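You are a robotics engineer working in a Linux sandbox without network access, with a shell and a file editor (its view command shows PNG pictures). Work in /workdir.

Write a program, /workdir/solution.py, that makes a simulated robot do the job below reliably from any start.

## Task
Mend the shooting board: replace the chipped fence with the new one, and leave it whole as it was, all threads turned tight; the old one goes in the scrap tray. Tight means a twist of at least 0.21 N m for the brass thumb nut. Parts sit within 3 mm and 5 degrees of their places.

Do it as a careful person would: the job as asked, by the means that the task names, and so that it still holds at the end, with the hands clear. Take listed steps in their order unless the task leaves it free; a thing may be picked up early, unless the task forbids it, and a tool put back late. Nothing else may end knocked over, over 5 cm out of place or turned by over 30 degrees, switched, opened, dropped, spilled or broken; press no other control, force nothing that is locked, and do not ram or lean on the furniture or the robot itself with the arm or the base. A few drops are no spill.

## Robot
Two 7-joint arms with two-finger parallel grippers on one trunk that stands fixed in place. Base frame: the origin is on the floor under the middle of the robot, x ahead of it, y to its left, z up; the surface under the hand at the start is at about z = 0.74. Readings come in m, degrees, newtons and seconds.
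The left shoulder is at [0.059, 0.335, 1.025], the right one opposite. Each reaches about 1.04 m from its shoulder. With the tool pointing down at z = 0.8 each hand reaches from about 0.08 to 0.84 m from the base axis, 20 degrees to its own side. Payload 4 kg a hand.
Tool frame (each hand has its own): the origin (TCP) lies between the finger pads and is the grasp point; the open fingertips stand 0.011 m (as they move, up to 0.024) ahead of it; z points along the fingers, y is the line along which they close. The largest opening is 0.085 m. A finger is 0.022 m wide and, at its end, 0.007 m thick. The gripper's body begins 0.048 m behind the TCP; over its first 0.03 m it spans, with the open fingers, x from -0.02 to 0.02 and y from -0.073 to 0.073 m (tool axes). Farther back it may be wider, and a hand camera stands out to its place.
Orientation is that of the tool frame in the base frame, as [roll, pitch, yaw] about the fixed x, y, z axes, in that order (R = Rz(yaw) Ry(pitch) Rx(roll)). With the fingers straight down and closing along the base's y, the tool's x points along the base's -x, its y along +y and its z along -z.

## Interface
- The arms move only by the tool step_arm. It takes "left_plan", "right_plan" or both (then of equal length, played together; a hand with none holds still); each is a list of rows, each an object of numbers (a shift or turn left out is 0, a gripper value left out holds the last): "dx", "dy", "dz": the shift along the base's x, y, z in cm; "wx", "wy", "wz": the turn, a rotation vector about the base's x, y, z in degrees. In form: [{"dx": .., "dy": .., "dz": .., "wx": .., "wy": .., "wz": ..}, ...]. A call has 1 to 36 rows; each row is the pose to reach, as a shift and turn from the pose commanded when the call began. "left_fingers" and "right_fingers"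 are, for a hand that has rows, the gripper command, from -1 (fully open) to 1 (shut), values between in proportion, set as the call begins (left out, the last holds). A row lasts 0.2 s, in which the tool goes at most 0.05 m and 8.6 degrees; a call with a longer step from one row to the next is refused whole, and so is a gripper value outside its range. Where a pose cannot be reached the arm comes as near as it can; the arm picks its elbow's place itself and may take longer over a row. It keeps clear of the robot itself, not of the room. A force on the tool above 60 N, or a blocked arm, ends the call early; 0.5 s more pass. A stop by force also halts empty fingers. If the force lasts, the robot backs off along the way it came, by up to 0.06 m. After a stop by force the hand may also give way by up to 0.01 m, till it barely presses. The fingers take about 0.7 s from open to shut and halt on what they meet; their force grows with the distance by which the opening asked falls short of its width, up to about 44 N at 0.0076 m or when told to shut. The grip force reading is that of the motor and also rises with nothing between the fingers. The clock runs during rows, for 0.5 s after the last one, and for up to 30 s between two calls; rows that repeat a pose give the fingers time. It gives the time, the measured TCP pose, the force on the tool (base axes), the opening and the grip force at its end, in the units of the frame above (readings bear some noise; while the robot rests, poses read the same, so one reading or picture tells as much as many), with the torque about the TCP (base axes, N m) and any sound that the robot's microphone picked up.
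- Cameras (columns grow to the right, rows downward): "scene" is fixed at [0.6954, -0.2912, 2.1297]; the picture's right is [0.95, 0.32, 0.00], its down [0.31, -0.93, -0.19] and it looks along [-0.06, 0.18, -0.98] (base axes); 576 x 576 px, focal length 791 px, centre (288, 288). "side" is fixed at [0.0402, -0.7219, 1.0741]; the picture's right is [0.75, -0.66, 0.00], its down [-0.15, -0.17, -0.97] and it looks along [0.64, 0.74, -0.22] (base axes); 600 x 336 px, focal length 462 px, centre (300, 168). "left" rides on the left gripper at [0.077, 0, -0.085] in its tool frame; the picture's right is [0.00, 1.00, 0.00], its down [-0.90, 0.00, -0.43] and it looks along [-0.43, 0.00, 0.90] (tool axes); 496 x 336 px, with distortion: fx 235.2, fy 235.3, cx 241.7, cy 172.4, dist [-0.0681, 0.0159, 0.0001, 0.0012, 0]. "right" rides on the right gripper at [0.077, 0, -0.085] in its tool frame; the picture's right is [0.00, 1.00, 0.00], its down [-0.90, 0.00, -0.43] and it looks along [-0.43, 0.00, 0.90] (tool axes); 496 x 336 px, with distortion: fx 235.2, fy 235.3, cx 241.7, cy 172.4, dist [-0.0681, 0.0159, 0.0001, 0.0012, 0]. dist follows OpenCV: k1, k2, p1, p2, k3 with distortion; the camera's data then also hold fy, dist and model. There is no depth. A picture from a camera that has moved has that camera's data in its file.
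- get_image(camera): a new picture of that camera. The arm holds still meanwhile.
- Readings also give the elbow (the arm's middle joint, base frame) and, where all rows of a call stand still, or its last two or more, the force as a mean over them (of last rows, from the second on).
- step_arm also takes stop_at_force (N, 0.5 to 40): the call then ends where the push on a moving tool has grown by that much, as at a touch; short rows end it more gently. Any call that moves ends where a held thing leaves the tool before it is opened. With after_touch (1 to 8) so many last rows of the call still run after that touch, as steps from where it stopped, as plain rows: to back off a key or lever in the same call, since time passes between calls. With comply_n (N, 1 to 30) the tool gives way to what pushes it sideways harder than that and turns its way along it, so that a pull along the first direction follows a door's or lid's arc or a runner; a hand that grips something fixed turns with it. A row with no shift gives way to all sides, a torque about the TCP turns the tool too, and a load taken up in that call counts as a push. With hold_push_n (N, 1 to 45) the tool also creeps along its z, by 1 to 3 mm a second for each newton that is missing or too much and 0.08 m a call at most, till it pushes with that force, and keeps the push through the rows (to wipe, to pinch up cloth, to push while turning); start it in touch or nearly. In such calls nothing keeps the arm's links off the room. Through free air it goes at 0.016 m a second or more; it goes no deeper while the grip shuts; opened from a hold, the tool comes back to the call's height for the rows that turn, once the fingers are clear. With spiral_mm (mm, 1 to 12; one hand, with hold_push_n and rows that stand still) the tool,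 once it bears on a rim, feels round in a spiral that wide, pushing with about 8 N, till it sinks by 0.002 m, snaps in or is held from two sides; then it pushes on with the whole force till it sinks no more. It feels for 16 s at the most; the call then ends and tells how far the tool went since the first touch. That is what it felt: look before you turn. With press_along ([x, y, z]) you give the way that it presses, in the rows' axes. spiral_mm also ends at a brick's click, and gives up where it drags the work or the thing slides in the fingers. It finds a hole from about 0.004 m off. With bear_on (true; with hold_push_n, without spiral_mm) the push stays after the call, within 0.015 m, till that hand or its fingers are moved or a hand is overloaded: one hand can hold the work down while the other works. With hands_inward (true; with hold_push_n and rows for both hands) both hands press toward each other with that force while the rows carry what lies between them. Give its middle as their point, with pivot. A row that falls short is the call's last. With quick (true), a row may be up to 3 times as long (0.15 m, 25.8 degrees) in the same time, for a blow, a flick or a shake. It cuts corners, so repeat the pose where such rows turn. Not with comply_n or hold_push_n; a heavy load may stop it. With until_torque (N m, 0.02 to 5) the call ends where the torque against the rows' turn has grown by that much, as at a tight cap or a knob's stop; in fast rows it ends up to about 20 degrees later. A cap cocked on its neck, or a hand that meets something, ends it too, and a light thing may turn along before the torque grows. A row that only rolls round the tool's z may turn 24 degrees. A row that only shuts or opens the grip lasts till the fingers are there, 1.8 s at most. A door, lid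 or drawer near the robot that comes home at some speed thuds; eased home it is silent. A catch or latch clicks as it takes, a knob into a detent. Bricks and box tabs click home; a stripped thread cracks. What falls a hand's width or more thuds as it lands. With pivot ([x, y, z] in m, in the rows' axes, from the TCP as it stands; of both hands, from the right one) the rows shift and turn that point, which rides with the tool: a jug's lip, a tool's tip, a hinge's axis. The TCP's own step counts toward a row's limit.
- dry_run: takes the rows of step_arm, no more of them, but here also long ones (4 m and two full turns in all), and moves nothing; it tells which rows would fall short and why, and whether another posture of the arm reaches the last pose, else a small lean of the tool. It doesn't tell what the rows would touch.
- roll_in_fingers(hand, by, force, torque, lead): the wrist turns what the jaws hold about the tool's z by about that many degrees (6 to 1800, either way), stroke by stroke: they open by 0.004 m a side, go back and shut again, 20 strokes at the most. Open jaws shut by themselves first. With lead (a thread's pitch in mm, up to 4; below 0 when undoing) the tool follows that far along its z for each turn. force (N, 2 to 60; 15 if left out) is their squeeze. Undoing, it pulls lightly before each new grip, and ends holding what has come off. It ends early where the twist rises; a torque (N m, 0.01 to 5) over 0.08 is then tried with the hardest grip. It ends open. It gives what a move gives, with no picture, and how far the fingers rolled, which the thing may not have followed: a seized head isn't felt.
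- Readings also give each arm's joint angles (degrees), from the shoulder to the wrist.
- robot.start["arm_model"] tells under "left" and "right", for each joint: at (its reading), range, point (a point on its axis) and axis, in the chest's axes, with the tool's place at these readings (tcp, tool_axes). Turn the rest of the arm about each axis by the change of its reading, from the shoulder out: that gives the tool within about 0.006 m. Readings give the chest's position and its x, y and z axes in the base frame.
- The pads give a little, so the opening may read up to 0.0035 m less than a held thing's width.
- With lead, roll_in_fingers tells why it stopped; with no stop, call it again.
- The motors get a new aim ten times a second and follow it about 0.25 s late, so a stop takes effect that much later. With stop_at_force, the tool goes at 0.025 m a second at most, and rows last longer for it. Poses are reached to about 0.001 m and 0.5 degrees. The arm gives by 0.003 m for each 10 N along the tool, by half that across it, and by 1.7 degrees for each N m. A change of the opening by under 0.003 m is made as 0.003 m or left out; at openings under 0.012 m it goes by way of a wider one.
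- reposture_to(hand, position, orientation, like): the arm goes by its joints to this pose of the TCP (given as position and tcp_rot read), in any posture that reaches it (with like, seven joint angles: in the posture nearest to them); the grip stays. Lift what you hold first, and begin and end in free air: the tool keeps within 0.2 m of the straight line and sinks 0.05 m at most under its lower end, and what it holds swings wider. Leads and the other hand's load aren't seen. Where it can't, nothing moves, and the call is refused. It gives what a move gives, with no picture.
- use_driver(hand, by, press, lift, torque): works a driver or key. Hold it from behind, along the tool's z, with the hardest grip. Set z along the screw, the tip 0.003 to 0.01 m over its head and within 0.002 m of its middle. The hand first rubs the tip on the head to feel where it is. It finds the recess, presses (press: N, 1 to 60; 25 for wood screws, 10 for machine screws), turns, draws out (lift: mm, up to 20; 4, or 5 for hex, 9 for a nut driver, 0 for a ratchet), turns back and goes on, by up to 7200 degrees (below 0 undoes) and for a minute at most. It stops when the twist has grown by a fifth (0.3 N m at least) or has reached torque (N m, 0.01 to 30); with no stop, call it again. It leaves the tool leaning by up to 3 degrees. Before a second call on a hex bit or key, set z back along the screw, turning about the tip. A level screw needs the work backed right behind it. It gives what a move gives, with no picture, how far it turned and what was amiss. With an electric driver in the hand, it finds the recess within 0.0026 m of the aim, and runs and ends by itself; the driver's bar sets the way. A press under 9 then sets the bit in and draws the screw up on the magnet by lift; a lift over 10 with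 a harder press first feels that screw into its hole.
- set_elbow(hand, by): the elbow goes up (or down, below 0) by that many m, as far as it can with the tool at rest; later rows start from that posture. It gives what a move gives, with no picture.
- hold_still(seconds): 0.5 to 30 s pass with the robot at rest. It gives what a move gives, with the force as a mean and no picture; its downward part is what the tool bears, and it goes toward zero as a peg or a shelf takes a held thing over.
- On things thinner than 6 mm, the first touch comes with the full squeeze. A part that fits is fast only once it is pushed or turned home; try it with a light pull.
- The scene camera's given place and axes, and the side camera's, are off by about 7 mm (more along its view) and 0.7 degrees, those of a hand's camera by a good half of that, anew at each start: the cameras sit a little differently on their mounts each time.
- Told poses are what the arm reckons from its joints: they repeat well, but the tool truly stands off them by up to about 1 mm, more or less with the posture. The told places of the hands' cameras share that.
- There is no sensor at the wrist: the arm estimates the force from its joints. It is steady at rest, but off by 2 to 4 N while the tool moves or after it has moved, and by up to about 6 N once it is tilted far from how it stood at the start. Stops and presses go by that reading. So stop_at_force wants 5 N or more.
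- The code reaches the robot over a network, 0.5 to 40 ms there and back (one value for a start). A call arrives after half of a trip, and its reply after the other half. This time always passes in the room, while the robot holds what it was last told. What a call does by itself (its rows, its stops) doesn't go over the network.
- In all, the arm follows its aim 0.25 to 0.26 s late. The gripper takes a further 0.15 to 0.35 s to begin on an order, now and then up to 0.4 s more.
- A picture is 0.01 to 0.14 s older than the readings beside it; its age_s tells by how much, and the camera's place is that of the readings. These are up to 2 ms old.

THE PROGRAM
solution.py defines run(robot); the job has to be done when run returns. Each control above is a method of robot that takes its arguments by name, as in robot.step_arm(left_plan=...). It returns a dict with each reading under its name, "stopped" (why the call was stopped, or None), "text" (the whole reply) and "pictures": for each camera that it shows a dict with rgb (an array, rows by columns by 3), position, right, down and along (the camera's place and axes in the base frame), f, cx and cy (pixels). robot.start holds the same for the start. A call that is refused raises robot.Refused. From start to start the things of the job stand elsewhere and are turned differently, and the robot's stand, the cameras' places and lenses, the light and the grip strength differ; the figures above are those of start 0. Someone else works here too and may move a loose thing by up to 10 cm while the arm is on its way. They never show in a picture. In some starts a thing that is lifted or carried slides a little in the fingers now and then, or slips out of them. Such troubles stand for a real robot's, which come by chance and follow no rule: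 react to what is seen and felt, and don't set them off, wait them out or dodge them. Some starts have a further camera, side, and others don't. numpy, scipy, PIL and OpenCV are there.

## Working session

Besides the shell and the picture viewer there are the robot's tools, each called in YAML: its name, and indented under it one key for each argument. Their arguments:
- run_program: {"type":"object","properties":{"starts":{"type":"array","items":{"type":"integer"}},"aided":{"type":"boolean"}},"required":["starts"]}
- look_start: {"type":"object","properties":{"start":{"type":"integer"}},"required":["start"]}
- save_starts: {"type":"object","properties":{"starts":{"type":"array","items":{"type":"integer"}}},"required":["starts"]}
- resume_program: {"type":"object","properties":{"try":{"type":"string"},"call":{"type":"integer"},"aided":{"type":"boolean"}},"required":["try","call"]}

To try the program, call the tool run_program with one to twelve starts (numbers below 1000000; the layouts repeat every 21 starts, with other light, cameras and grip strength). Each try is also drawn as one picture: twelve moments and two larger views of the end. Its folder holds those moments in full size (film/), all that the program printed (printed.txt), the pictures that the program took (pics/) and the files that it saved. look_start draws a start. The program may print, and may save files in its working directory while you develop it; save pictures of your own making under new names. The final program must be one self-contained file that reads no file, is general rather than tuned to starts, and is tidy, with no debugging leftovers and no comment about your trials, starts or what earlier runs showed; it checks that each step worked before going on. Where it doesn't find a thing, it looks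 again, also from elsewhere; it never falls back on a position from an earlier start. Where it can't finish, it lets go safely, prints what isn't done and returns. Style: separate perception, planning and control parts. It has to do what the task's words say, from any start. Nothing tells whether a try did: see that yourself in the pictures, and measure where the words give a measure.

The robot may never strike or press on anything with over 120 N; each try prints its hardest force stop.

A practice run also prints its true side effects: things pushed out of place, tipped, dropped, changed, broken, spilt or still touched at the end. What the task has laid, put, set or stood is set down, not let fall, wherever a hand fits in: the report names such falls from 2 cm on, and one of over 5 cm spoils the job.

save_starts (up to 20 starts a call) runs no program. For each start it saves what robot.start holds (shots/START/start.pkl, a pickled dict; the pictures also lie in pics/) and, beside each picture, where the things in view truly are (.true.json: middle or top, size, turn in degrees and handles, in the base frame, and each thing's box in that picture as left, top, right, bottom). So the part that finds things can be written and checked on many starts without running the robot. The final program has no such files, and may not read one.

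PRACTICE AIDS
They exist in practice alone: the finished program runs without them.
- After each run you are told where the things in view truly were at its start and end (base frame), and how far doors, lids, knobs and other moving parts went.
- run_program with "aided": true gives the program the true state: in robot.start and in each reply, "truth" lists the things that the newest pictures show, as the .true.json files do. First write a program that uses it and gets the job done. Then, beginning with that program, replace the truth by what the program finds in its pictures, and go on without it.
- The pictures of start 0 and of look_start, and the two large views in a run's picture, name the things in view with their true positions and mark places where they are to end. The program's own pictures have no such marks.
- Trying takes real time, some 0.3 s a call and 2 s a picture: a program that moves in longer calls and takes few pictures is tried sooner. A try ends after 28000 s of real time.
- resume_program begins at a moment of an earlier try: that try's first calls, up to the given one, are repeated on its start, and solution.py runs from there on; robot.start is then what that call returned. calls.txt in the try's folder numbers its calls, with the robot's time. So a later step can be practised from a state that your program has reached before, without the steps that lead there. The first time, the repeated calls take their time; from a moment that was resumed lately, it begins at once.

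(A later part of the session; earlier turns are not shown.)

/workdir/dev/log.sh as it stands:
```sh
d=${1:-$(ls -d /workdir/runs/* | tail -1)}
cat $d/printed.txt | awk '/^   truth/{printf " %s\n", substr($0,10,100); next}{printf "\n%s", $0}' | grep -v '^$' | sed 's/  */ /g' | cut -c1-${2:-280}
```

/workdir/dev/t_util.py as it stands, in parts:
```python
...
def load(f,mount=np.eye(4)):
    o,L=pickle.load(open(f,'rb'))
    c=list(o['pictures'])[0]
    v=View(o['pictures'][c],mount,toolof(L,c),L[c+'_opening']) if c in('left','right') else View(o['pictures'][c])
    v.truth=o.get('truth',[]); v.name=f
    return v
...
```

View /workdir/out/a.png

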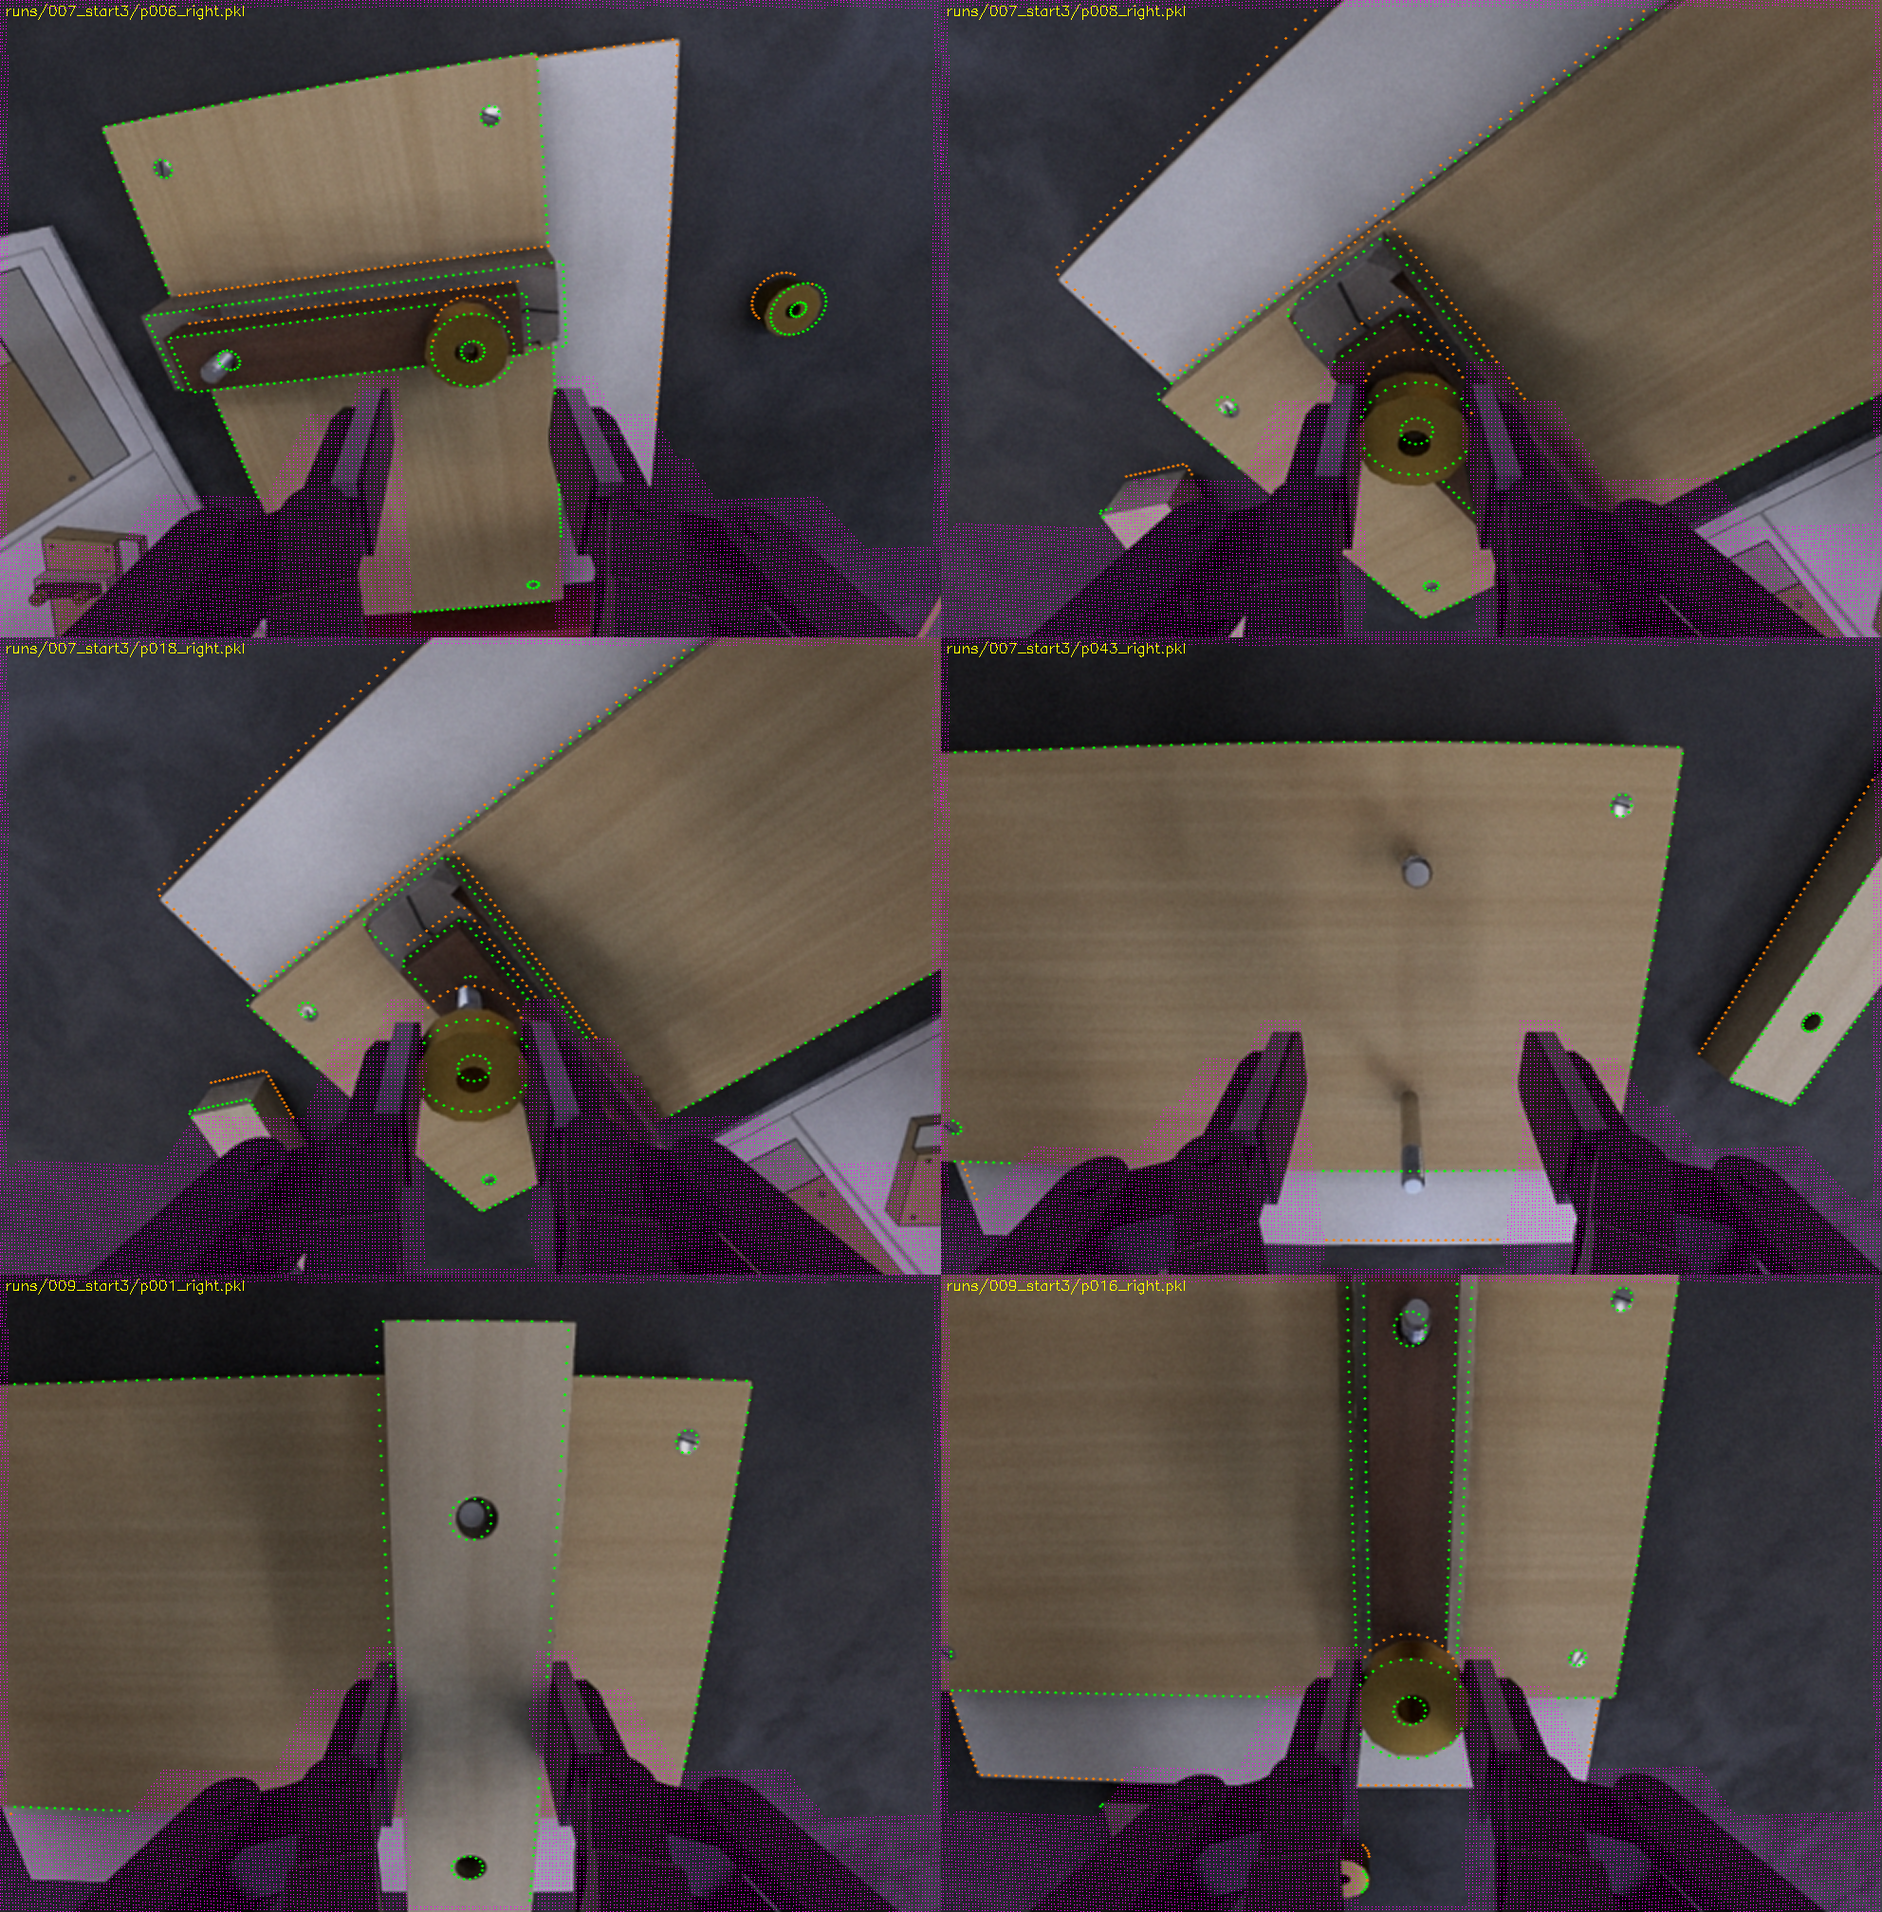

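```bash
cd /workdir && python3 - <<'E'
import pickle,numpy as np
for s in range(0,40,3):
    st=pickle.load(open(f'shots/{s}/start.pkl','rb'))
    print(s,*[(st[h+'_position'],np.round(st[h+'_tcp_rot']).astype(int).tolist(),np.round(st[h+'_joint angles']).astype(int).tolist()) for h in('left','right')],st['chest position'],list(st['pictures']))
print(st.keys())
for h in ('left','right'):
    print(h); 
    for k,v in st['arm_model'][h].items(): print(k,v)
print(st['text'][:600])
E
```

```text
0 ([0.5085, 0.19, 1.0347], [180, 0, 180], [-11, 30, -47, 79, 22, 81, 144]) ([0.5492, -0.3008, 0.9862], [-180, 0, -180], [-29, 40, -60, 80, 35, 79, 149]) [-0.0002, -0.0002, 1.0247] ['scene', 'right', 'left', 'side']
3 ([0.4469, 0.1065, 1.0742], [180, 0, 180], [14, 20, -23, 78, 8, 83, 143]) ([0.4655, -0.2807, 1.0772], [-180, 0, 180], [-40, 32, -79, 84, 31, 89, 143]) [-0.0001, 0.0, 1.0249] ['scene', 'right', 'left', 'side']
6 ([0.4439, 0.1199, 1.0929], [180, 0, -180], [8, 20, -30, 76, 10, 86, 142]) ([0.4603, -0.2893, 1.0292], [180, 0, -180], [-43, 38, -86, 92, 38, 86, 135]) [0.0, 0.0001, 1.025] ['scene', 'right', 'left', 'side']
9 ([0.5341, 0.1025, 1.0224], [-180, 0, -180], [9, 34, -30, 68, 17, 82, 142]) ([0.4586, -0.2913, 1.0854], [-180, 0, -180], [-43, 31, -80, 84, 30, 90, 144]) [0.0, 0.0001, 1.0247] ['scene', 'right', 'left', 'side']
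12 ([0.4462, 0.1113, 1.0454], [-180, 0, 180], [2, 24, -42, 82, 16, 79, 136]) ([0.464, -0.2833, 1.0938], [180, 0, -180], [-40, 29, -77, 81, 28, 91, 146]) [0.0, 0.0001, 1.0248] ['scene', 'right', 'left', 'side']
15 ([0.4961, 0.222, 1.0408], [-180, 0, -180], [-5, 22, -28, 82, 10, 78, 157]) ([0.4799, -0.2549, 1.0782], [180, 0, -180], [-30, 28, -66, 80, 26, 87, 146]) [0.0001, -0.0, 1.0247] ['scene', 'right', 'left', 'side']
18 ([0.4502, 0.0945, 1.0429], [180, 0, 180], [14, 23, -25, 81, 10, 79, 140]) ([0.4997, -0.2147, 1.0564], [180, 0, -180], [-17, 28, -52, 79, 22, 84, 146]) [0.0001, 0.0003, 1.0247] ['scene', 'right', 'left', 'side']
21 ([0.5049, 0.2017, 0.9937], [-180, 0, -180], [-7, 28, -35, 86, 16, 72, 150]) ([0.5273, -0.3392, 1.006], [180, 0, -180], [-38, 39, -68, 83, 36, 82, 150]) [0.0, 0.0001, 1.0249] ['scene', 'right', 'left', 'side']
24 ([0.5171, 0.1672, 1.0086], [180, 0, 180], [-5, 32, -42, 79, 21, 77, 143]) ([0.4821, -0.2514, 1.0673], [180, 0, 180], [-30, 29, -65, 82, 26, 86, 145]) [0.0001, -0.0003, 1.0248] ['scene', 'right', 'left', 'side']
27 ([0.4533, 0.0755, 1.0431], [-180, 0, -180], [20, 24, -20, 78, 8, 79, 140]) ([0.4432, -0.3149, 1.0695], [180, 0, -180], [-50, 34, -89, 89, 35, 90, 141]) [-0.0001, -0.0001, 1.0248] ['scene', 'right', 'left', 'side']
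30 ([0.5244, 0.1404, 0.9885], [180, 0, 180], [0, 34, -37, 78, 20, 75, 142]) ([0.4681, -0.2762, 1.0317], [180, 0, -180], [-40, 38, -82, 90, 37, 86, 136]) [-0.0, -0.0001, 1.0248] ['scene', 'right', 'left', 'side']
33 ([0.3737, 0.0394, 1.0402], [-180, 0, 180], [24, 19, -26, 87, 8, 76, 130]) ([0.488, -0.394, 0.9973], [180, 0, 180], [27, 24, 52, 93, -20, 72, -151]) [-0.0, 0.0001, 1.0248] ['scene', 'right', 'left', 'side']
36 ([0.4328, 0.1548, 1.0691], [-180, 0, 180], [0, 17, -34, 85, 10, 81, 145]) ([0.488, -0.2392, 1.0243], [180, 0, -180], [-26, 31, -62, 86, 27, 79, 143]) [0.0, -0.0, 1.0248] ['scene', 'right', 'left', 'side']
39 ([0.45, 0.0936, 1.0846], [180, 0, 180], [17, 22, -22, 74, 8, 86, 142]) ([0.4846, -0.2458, 1.0601], [180, 0, 180], [-29, 30, -66, 82, 27, 85, 144]) [0.0001, -0.0, 1.0249] ['scene', 'right', 'left', 'side']
dict_keys(['stopped', 'text', 'time', 'left_position', 'left_tcp_rot', 'left_force', 'left_ft_torque', 'left_opening', 'left_gripper_force', 'left_joint angles', 'left_elbow', 'right_position', 'right_tcp_rot', 'right_force', 'right_ft_torque', 'right_opening', 'right_gripper_force', 'right_joint angles', 'right_elbow', 'chest position', 'chest axes', 'pictures', 'arm_model'])
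left
at [16.61, 21.49, -22.24, 74.4, 7.99, 85.6, 141.99]
range [[-175.0, 175.0], [-126.0, 126.0], [-175.0, 175.0], [2.0, 145.0], [-175.0, 175.0], [-117.0, 117.0], [-175.0, 175.0]]
point [[0.06, 0.33, -0.1284], [0.0615, 0.3351, 0.0], [0.1372, 0.3192, 0.1958], [0.2072, 0.2922, 0.3924], [0.367, 0.1591, 0.3774], [0.4501, 0.0938, 0.3693], [0.4501, 0.0937, 0.2019]]
axis [[0.0, 0.0, -1.0], [0.2858, 0.9583, 0.0], [0.351, -0.1047, 0.9305], [0.602, 0.7864, -0.1386], [0.7852, -0.6146, -0.0763], [0.6164, 0.7875, 0.0], [0.0004, -0.0003, -1.0]]
slides [False, False, False, False, False, False, False]
tcp [0.4501, 0.0936, 0.0598]
tool_axes [[-1.0, 0.0007, -0.0004], [0.0007, 1.0, -0.0003], [0.0004, -0.0003, -1.0]]
right
at [-28.69, 29.91, -65.84, 82.01, 27.22, 85.27, 143.63]
range [[-175.0, 175.0], [-126.0, 126.0], [-175.0, 175.0], [2.0, 145.0], [-175.0, 175.0], [-117.0, 117.0], [-175.0, 175.0]]
point [[0.06, -0.33, -0.1284], [0.0574, -0.3347, 0.0], [0.1464, -0.3907, 0.1824], [0.2352, -0.4363, 0.3676], [0.3994, -0.3085, 0.3535], [0.4843, -0.2458, 0.3449], [0.4844, -0.2457, 0.1774]]
axis [[0.0, 0.0, 1.0], [0.4801, 0.8772, 0.0], [-0.4374, 0.2394, -0.8668], [-0.4973, 0.7387, 0.455], [-0.8028, -0.5907, 0.0816], [-0.5927, 0.8054, -0.001], [-0.0013, 0.0003, 1.0]]
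slides [False, False, False, False, False, False, False]
tcp [0.4846, -0.2458, 0.0354]
tool_axes [[-1.0, 0.0002, -0.0013], [0.0002, 1.0, -0.0003], [0.0013, -0.0003, -1.0]]
time: 0.0
left_position: [0.45, 0.0936, 1.0846]
left_tcp_rot: [180.0, 0.0, 180.0]
left_force: [0.0, 0.0, 0.0]
left_ft_torque: [0.0, 0.0, 0.0]
left_opening: 0.0852
left_gripper_force: 0.0
left_joint angles: [16.6, 21.5, -22.2, 74.4, 8.0, 85.6, 142.0]
left_elbow: [0.207, 0.2919, 1.4171]
right_position: [0.4846, -0.2458, 1.0601]
right_tcp_rot: [180.0, 0.1, 180.0]
right_force: [0.0, 0.0, 0.0]
right_ft_torque: [0.0, 0.0, 0.0]
right_opening: 0.0852
right_gripper_force: 0.1
right_joint angles: [-28.7, 29.9, -65.8, 82.0, 27.2, 85.3, 143.6]
right_elbow: [0.235, -0.4361, 1.3921]
chest position: [0.0001,
```

```bash
cd /workdir && sh dev/log.sh runs/005_start0 230 | head -70; grep -h "torque grew" -r runs/*/printed.txt | head -3
```

```text
move t1.4 p [0.4493, 0.3004, 0.9999] e [-0.7 0.4 -0.1] [-0.1 0. -0.2] F [0.2, -0.9, -0.3] T [0.14, 0.09, -0.02] o 0.0853 0.1 q [-33 21 -50 98 17 69 159] 
move t4.3 p [0.5704, -0.085, 0.9502] e [0.4 0. 0.2] [-0.3 -0.2 -0.2] F [-0.7, -0.6, -0.4] T [0.1, -0.2, 0.03] o 0.0484 0.0 q [ 10 43 -32 67 22 76 49] 
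move t6.6 p [0.6203, -0.0848, 0.8802] e [0.3 0.2 0.2] [-0.2 0. 0. ] F [-1.8, -0.1, 0.3] T [0.25, -0.22, -0.12] o 0.0484 0.1 q [ 17 50 -16 61 13 70 -11] [([0.62, -0.085, 0.818], -90.0, 0), ([0.72, -0.085, 0.818], -90.0, 0)]
move t8.1 p [0.6199, -0.0852, 0.8364] e [-0.1 -0.2 -0.6] [-0.3 0.1 0.2] F [-0.6, -0.7, 0.5] T [0.2, -0.07, -0.03] o 0.0481 0.0 q [ 17 53 -15 64 14 65 -12] 
grip t10.1 p [0.62, -0.0849, 0.8368] e [ 0. 0.1 -0.2] [ 0.1 0.1 -0.3] F [-0.9, 1.0, -0.5] T [0.03, 0.06, -0.02] o 0.0293 44.5 q [ 16 53 -15 64 13 65 -12] [([0.62, -0.085, 0.818], -90.0, 0), ([0.72, -0.085, 0.818], -90.0, 0)]
-163 t11.0 p [0.6199, -0.085, 0.8367] e [-0.1 0. -0.3] [ 0.2 0.2 -0. ] F [-1.2, 0.2, -1.1] T [0.11, -0.09, -0.04] o 0.0293 43.6 q [ 17 53 -14 64 12 64 -14] [([0.62, -0.085, 0.818], -91.0, 0), ([0.72, -0.085, 0.818], -90.0, 0)]
-166 t12.0 p [0.6199, -0.085, 0.8367] e [-0.1 0. -0.3] [0.2 0.1 0.4] F [-0.7, -0.2, -0.1] T [0.22, 0.01, -0.03] o 0.0293 43.6 q [ 17 53 -14 64 12 64 -16] [([0.62, -0.085, 0.818], -93.0, 0), ([0.72, -0.085, 0.818], -90.0, 0)]
-169 t12.9 p [0.6199, -0.0851, 0.8367] e [-0.1 -0.1 -0.3] [0.2 0.1 0.4] F [-0.2, 0.8, 0.1] T [0.1, 0.13, 0.15] o 0.0293 44.1 q [ 17 53 -13 64 11 64 -19] [([0.62, -0.085, 0.818], -96.0, 0), ([0.72, -0.085, 0.818], -90.0, 0)]
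-172 t13.8 p [0.6199, -0.0851, 0.8366] e [-0.1 -0.1 -0.4] [0.2 0.1 0.4] F [-0.2, -0.2, -0.4] T [0.19, -0.13, 0.36] o 0.0293 43.9 q [ 18 52 -12 64 11 64 -22] [([0.62, -0.085, 0.818], -99.0, 0), ([0.72, -0.085, 0.818], -90.0, 0)]
-175 t14.8 p [0.62, -0.0851, 0.8366] e [ 0. -0.1 -0.4] [0.1 0.1 0.4] F [-2.0, 0.5, 0.5] T [0.1, -0.38, 0.23] o 0.0287 44.5 q [ 18 52 -12 64 10 64 -24] [([0.62, -0.085, 0.818], -101.0, 0), ([0.72, -0.085, 0.818], -90.0, 0)]
-178 t15.7 p [0.62, -0.0852, 0.8365] e [ 0. -0.2 -0.5] [-0. 0.1 0.6] F [-0.7, 0.2, 0.9] T [0.07, -0.26, 0.46] o 0.0287 43.7 q [ 18 52 -11 64 10 64 -27] [([0.62, -0.085, 0.818], -103.0, 0), ([0.72, -0.085, 0.818], -90.0, 0)]
-181 t17.4 p [0.62, -0.0852, 0.8365] e [ 0. -0.2 -0.5] [0.1 0.1 0.5] F [0.0, 1.1, -1.6] T [-0.23, -0.24, 0.25] o 0.0287 43.8 q [ 19 52 -10 64 9 64 -30] [([0.62, -0.085, 0.818], -106.0, 0), ([0.72, -0.085, 0.818], -90.0, 0)]
-184 t18.4 p [0.6199, -0.0853, 0.8364] e [-0.1 -0.3 -0.6] [0.1 0.2 0.5] F [-1.1, -0.1, -2.7] T [0.07, 0.0, 0.35] o 0.0287 43.8 q [ 19 52 -9 64 8 64 -32] [([0.62, -0.085, 0.818], -108.0, 0), ([0.72, -0.085, 0.818], -90.0, 0)]
-187 t19.3 p [0.6201, -0.0853, 0.8364] e [ 0.1 -0.3 -0.6] [0. 0.3 1. ] F [-1.9, 0.4, -3.5] T [0.01, -0.23, 0.54] o 0.0293 43.9 q [ 19 52 -9 64 8 64 -34] [([0.62, -0.085, 0.818], -110.0, 0), ([0.72, -0.085, 0.818], -90.0, 0)]
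-190 t20.2 p [0.6202, -0.0854, 0.8364] e [ 0.2 -0.4 -0.6] [0. 0.3 1.1] F [-0.9, -0.2, -3.4] T [0.03, -0.3, 0.49] o 0.0293 43.5 q [ 20 52 -8 64 7 64 -37] [([0.62, -0.085, 0.818], -112.0, 0), ([0.72, -0.085, 0.818], -90.0, 0)]
-193 t21.2 p [0.6202, -0.0855, 0.8363] e [ 0.2 -0.5 -0.7] [0. 0.2 1. ] F [0.3, -0.3, -5.0] T [0.3, 0.07, 0.64] o 0.0293 43.8 q [ 20 52 -7 64 6 64 -39] [([0.62, -0.085, 0.818], -114.0, 0), ([0.72, -0.085, 0.818], -90.0, 0)]
-196 t22.1 p [0.6202, -0.0856, 0.8363] e [ 0.2 -0.6 -0.7] [0.1 0.2 1. ] F [-0.8, 0.4, -3.6] T [-0.27, -0.05, 0.5] o 0.0293 43.6 q [ 20 52 -7 64 6 64 -42] [([0.62, -0.085, 0.818], -116.0, 0), ([0.72, -0.085, 0.818], -90.0, 0)]
-199 t23.1 p [0.6201, -0.0856, 0.8361] e [ 0.1 -0.6 -0.9] [-0.1 0.1 0.8] F [0.1, -1.4, -4.6] T [0.03, -0.11, 0.53] o 0.0296 43.8 q [ 21 52 -6 64 5 64 -45] [([0.62, -0.085, 0.818], -116.0, 0), ([0.72, -0.085, 0.818], -90.0, 0)]
-202 t24.0 p [0.6199, -0.0858, 0.8359] e [-0.1 -0.8 -1.1] [-0.2 0.1 0.9] F [-0.3, -3.0, -4.5] T [0.11, -0.16, 0.43] o 0.0296 43.7 q [ 21 52 -5 65 4 64 -47] [([0.62, -0.085, 0.818], -116.0, 0), ([0.72, -0.085, 0.818], -90.0, 0)]
-199 t25.0 p [0.6199, -0.0858, 0.8357] e [-0.1 -0.8 -1.3] [-0.1 0.1 -0.1] F [-2.7, -1.9, -4.3] T [0.03, -0.28, -0.11] o 0.0296 44.7 q [ 21 52 -6 64 5 64 -46] [([0.62, -0.085, 0.818], -116.0, 0), ([0.72, -0.085, 0.818], -90.0, 0)]
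-196 t25.9 p [0.6201, -0.0857, 0.8356] e [ 0.1 -0.7 -1.4] [-0.1 -0.1 -0. ] F [-2.2, -2.2, -2.4] T [-0.03, -0.1, 0.05] o 0.0293 44.0 q [ 21 52 -6 65 6 64 -43] [([0.62, -0.085, 0.818], -116.0, 0), ([0.72, -0.085, 0.818], -90.0, 0)]
-193 t26.9 p [0.6197, -0.0856, 0.8356] e [-0.3 -0.6 -1.4] [-0.3 0.1 -0.1] F [-2.4, -2.8, -4.9] T [0.09, -0.02, -0.11] o 0.0293 44.0 q [ 20 52 -7 64 6 64 -40] [([0.62, -0.085, 0.818], -116.0, 0), ([0.72, -0.085, 0.818], -90.0, 0)]
-190 t27.8 p [0.6201, -0.0856, 0.8357] e [ 0.1 -0.6 -1.3] [-0.3 0.2 -0.6] F [-0.1, -1.4, -4.6] T [-0.07, 0.2, -0.37] o 0.0287 43.9 q [ 20 52 -7 64 7 64 -38] [([0.62, -0.085, 0.818], -116.0, 0), ([0.72, -0.085, 0.818], -90.0, 0)]
-187 t28.8 p [0.62, -0.0856, 0.8357] e [ 0. -0.6 -1.3] [-0. -0.2 -0.8] F [-1.0, 0.1, -5.1] T [0.07, -0.32, -0.42] o 0.0293 43.8 q [ 20 52 -8 65 7 63 -36] [([0.62, -0.085, 0.818], -116.0, 0), ([0.72, -0.085, 0.818], -90.0, 0)]
-184 t29.7 p [0.62, -0.0855, 0.8357] e [ 0. -0.5 -1.3] [-0. -0.1 -1. ] F [-1.6, 1.5, -2.9] T [-0.46, -0.15, -0.5] o 0.0293 43.9 q [ 20 52 -9 65 8 64 -33] [([0.62, -0.085, 0.818], -113.0, 0), ([0.72, -0.085, 0.818], -90.0, 0)]
-181 t30.7 p [0.6201, -0.0854, 0.8357] e [ 0.1 -0.4 -1.3] [ 0. -0. -0.6] F [-0.7, 0.6, -4.9] T [0.24, -0.07, -0.22] o 0.0293 43.9 q [ 19 52 -10 65 8 64 -30] [([0.62, -0.085, 0.818], -110.0, 0), ([0.72, -0.085, 0.818], -90.0, 0)]
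-178 t31.6 p [0.6201, -0.0854, 0.8358] e [ 0.1 -0.4 -1.2] [-0. 0.1 -0.6] F [-1.0, 0.9, -4.2] T [0.03, -0.1, -0.19] o 0.0293 44.2 q [ 19 52 -10 64 9 64 -28] [([0.62, -0.085, 0.818], -107.0, 0), ([0.72, -0.085, 0.818], -90.0, 0)]
-175 t32.6 p [0.6201, -0.0853, 0.8358] e [ 0.1 -0.3 -1.2] [-0. 0.1 -0.3] F [-0.5, 0.4, -3.0] T [-0.16, -0.13, -0.38] o 0.0293 43.5 q [ 18 52 -11 64 10 64 -25] [([0.62, -0.085, 0.818], -104.0, 0), ([0.72, -0.085, 0.818], -90.0, 0)]
-172 t33.5 p [0.6201, -0.0851, 0.8357] e [ 0.1 -0.1 -1.3] [-0. 0.2 -0.4] F [-1.3, -0.5, -5.3] T [0.3, -0.09, -0.13] o 0.0293 43.8 q [ 18 52 -12 64 10 64 -22] [([0.62, -0.085, 0.818], -101.0, 0), ([0.72, -0.085, 0.818], -90.0, 0)]
-169 t34.5 p [0.6201, -0.0851, 0.8357] e [ 0.1 -0.1 -1.3] [ 0.1 0.2 -0.2] F [-1.9, 0.3, -3.2] T [-0.15, -0.21, -0.07] o 0.0293 43.8 q [ 18 53 -12 64 11 64 -19] [([0.62, -0.085, 0.818], -98.0, 0), ([0.72, -0.085, 0.818], -90.0, 0)]
-166 t35.4 p [0.6201, -0.085, 0.8357] e [ 0.1 0. -1.3] [ 0. 0.2 -0.4] F [-1.2, -0.5, -2.7] T [-0.05, -0.07, -0.08] o 0.0293 43.8 q [ 18 53 -13 64 11 64 -17] [([0.62, -0.085, 0.818], -95.0, 0), ([0.72, -0.085, 0.818], -90.0, 0)]
-163 t36.4 p [0.6201, -0.0849, 0.8357] e [ 0.1 0.1 -1.3] [ 0. 0.2 -0.2] F [-0.7, 0.3, -3.5] T [0.18, -0.17, -0.15] o 0.0293 43.6 q [ 17 53 -14 64 12 64 -14] [([0.62, -0.085, 0.818], -92.0, 0), ([0.72, -0.085, 0.818], -90.0, 0)]
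-160 t37.3 p [0.62, -0.0848, 0.8357] e [ 0. 0.2 -1.3] [ 0. 0.2 -0.3] F [-1.1, 0.2, -4.2] T [0.06, -0.21, -0.14] o 0.0293 43.5 q [ 17 53 -14 64 12 65 -11] [([0.62, -0.085, 0.818], -89.0, 0), ([0.72, -0.085, 0.818], -90.0, 0)]
-157 t38.2 p [0.62, -0.0848, 0.8357] e [ 0. 0.2 -1.3] [ 0. 0.2 -0.2] F [-0.9, -0.4, -5.0] T [0.08, -0.06, -0.12] o 0.0293 43.2 q [ 17 53 -15 64 13 65 -9] [([0.62, -0.085, 0.818], -86.0, 0), ([0.72, -0.085, 0.818], -90.0, 0)]
-154 t39.9 p [0.62, -0.0847, 0.8358] e [ 0. 0.3 -1.2] [ 0. 0.2 -0.2] F [-0.9, 0.1, -2.8] T [0.17, -0.13, -0.09] o 0.0293 43.7 q [ 16 53 -16 64 14 65 -6] [([0.62, -0.085, 0.818], -83.0, 0), ([0.72, -0.085, 0.818], -90.0, 0)]
-151 t40.9 p [0.62, -0.0846, 0.8358] e [ 0. 0.4 -1.2] [-0. 0.2 -0.1] F [0.2, -0.3, -2.7] T [0.24, -0.16, -0.15] o 0.0293 43.8 q [ 16 53 -16 64 14 65 -3] [([0.62, -0.085, 0.818], -79.0, 0), ([0.72, -0.085, 0.818], -90.0, 0)]
-148 t41.8 p [0.6199, -0.0846, 0.8358] e [-0.1 0.4 -1.2] [-0. 0.2 0.1] F [-2.7, 2.1, -3.1] T [0.1, -0.16, -0.06] o 0.0293 43.2 q [ 16 53 -17 64 15 65 -1] [([0.62, -0.085, 0.818], -76.0, 0), ([0.72, -0.085, 0.818], -90.0, 0)]
-145 t42.8 p [0.6199, -0.0844, 0.8359] e [-0.1 0.6 -1.1] [ 0. 0.3 -0.1] F [-1.9, 2.9, -3.8] T [0.03, -0.06, -0.09] o 0.0293 43.9 q [ 16 53 -18 64 16 65 2] [([0.62, -0.085, 0.818], -73.0, 0), ([0.72, -0.085, 0.818], -90.0, 0)]
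-142 t43.7 p [0.6199, -0.0844, 0.8359] e [-0.1 0.6 -1.1] [ 0. 0.3 -0.1] F [-1.8, 3.1, -2.6] T [-0.15, -0.25, -0.02] o 0.0293 43.3 q [ 15 54 -18 64 16 65 5] [([0.62, -0.085, 0.818], -70.0, 0), ([0.72, -0.085, 0.818], -90.0, 0)]
-139 t44.6 p [0.6198, -0.0844, 0.836] e [-0.2 0.6 -1. ] [ 0.3 -0. 0.1] F [-1.4, 2.5, -2.8] T [0.02, -0.06, -0.24] o 0.0293 43.5 q [ 15 53 -19 64 17 65 7] [([0.62, -0.085, 0.818], -67.0, 0), ([0.72, -0.085, 0.818], -90.0, 0)]
-136 t45.6 p [0.6197, -0.0843, 0.836] e [-0.3 0.7 -1. ] [ 0.2 0.1 -0.2] F [-2.1, 4.2, -3.0] T [-0.23, -0.18, -0.14] o 0.0293 43.6 q [ 15 53 -20 64 17 65 10] [([0.62, -0.085, 0.819], -64.0, 0), ([0.72, -0.085, 0.818], -90.0, 0)]
-133 t46.5 p [0.6197, -0.0843, 0.836] e [-0.3 0.7 -1. ] [0.2 0.1 0. ] F [-1.9, 2.6, -3.2] T [0.14, -0.32, -0.01] o 0.0293 43.7 q [ 14 54 -20 64 18 65 13] [([0.62, -0.085, 0.819], -61.0, 0), ([0.72, -0.085, 0.818], -90.0, 0)]
-130 t47.5 p [0.6197, -0.0842, 0.836] e [-0.3 0.8 -1. ] [ 0.2 0.1 -0.1] F [-1.4, 3.0, -2.7] T [0.21, -0.3, 0.04] o 0.0293 43.5 q [ 14 54 -21 64 18 65 15] [([0.62, -0.085, 0.819], -58.0, 0), ([0.72, -0.085, 0.818], -90.0, 0)]
move t50.8 p [0.6198, -0.0844, 0.8333] e [-0.2 0.6 -3.7] [ 0.2 0.1 -0.1] F [-1.9, 0.1, 0.0] T [-0.02, -0.32, 0.01] o 0.0481 0.1 q [ 14 54 -21 64 18 65 15] 
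move t51.8 p [0.6199, -0.0849, 0.9011] e [-0.1 0.1 1.1] [ 0.3 0. -0.1] F [-1.4, -0.3, -1.5] T [0.03, -0.23, -0.01] o 0.0481 0.0 q [ 14 50 -22 60 17 73 16] 
turn   t559.1 p [0.6705, -0.0848, 0.8443] e [1.1 0.7 0.6] [  0.2   0.2 163.3] F [1.1, -1.4, 0.2] T [-0.08, 0.08, 0.17] o 0.03 33.1 q [  9  64 -40  48  36  78  25] stopped in row 11 (right hand): the torque grew by the amoun 
```

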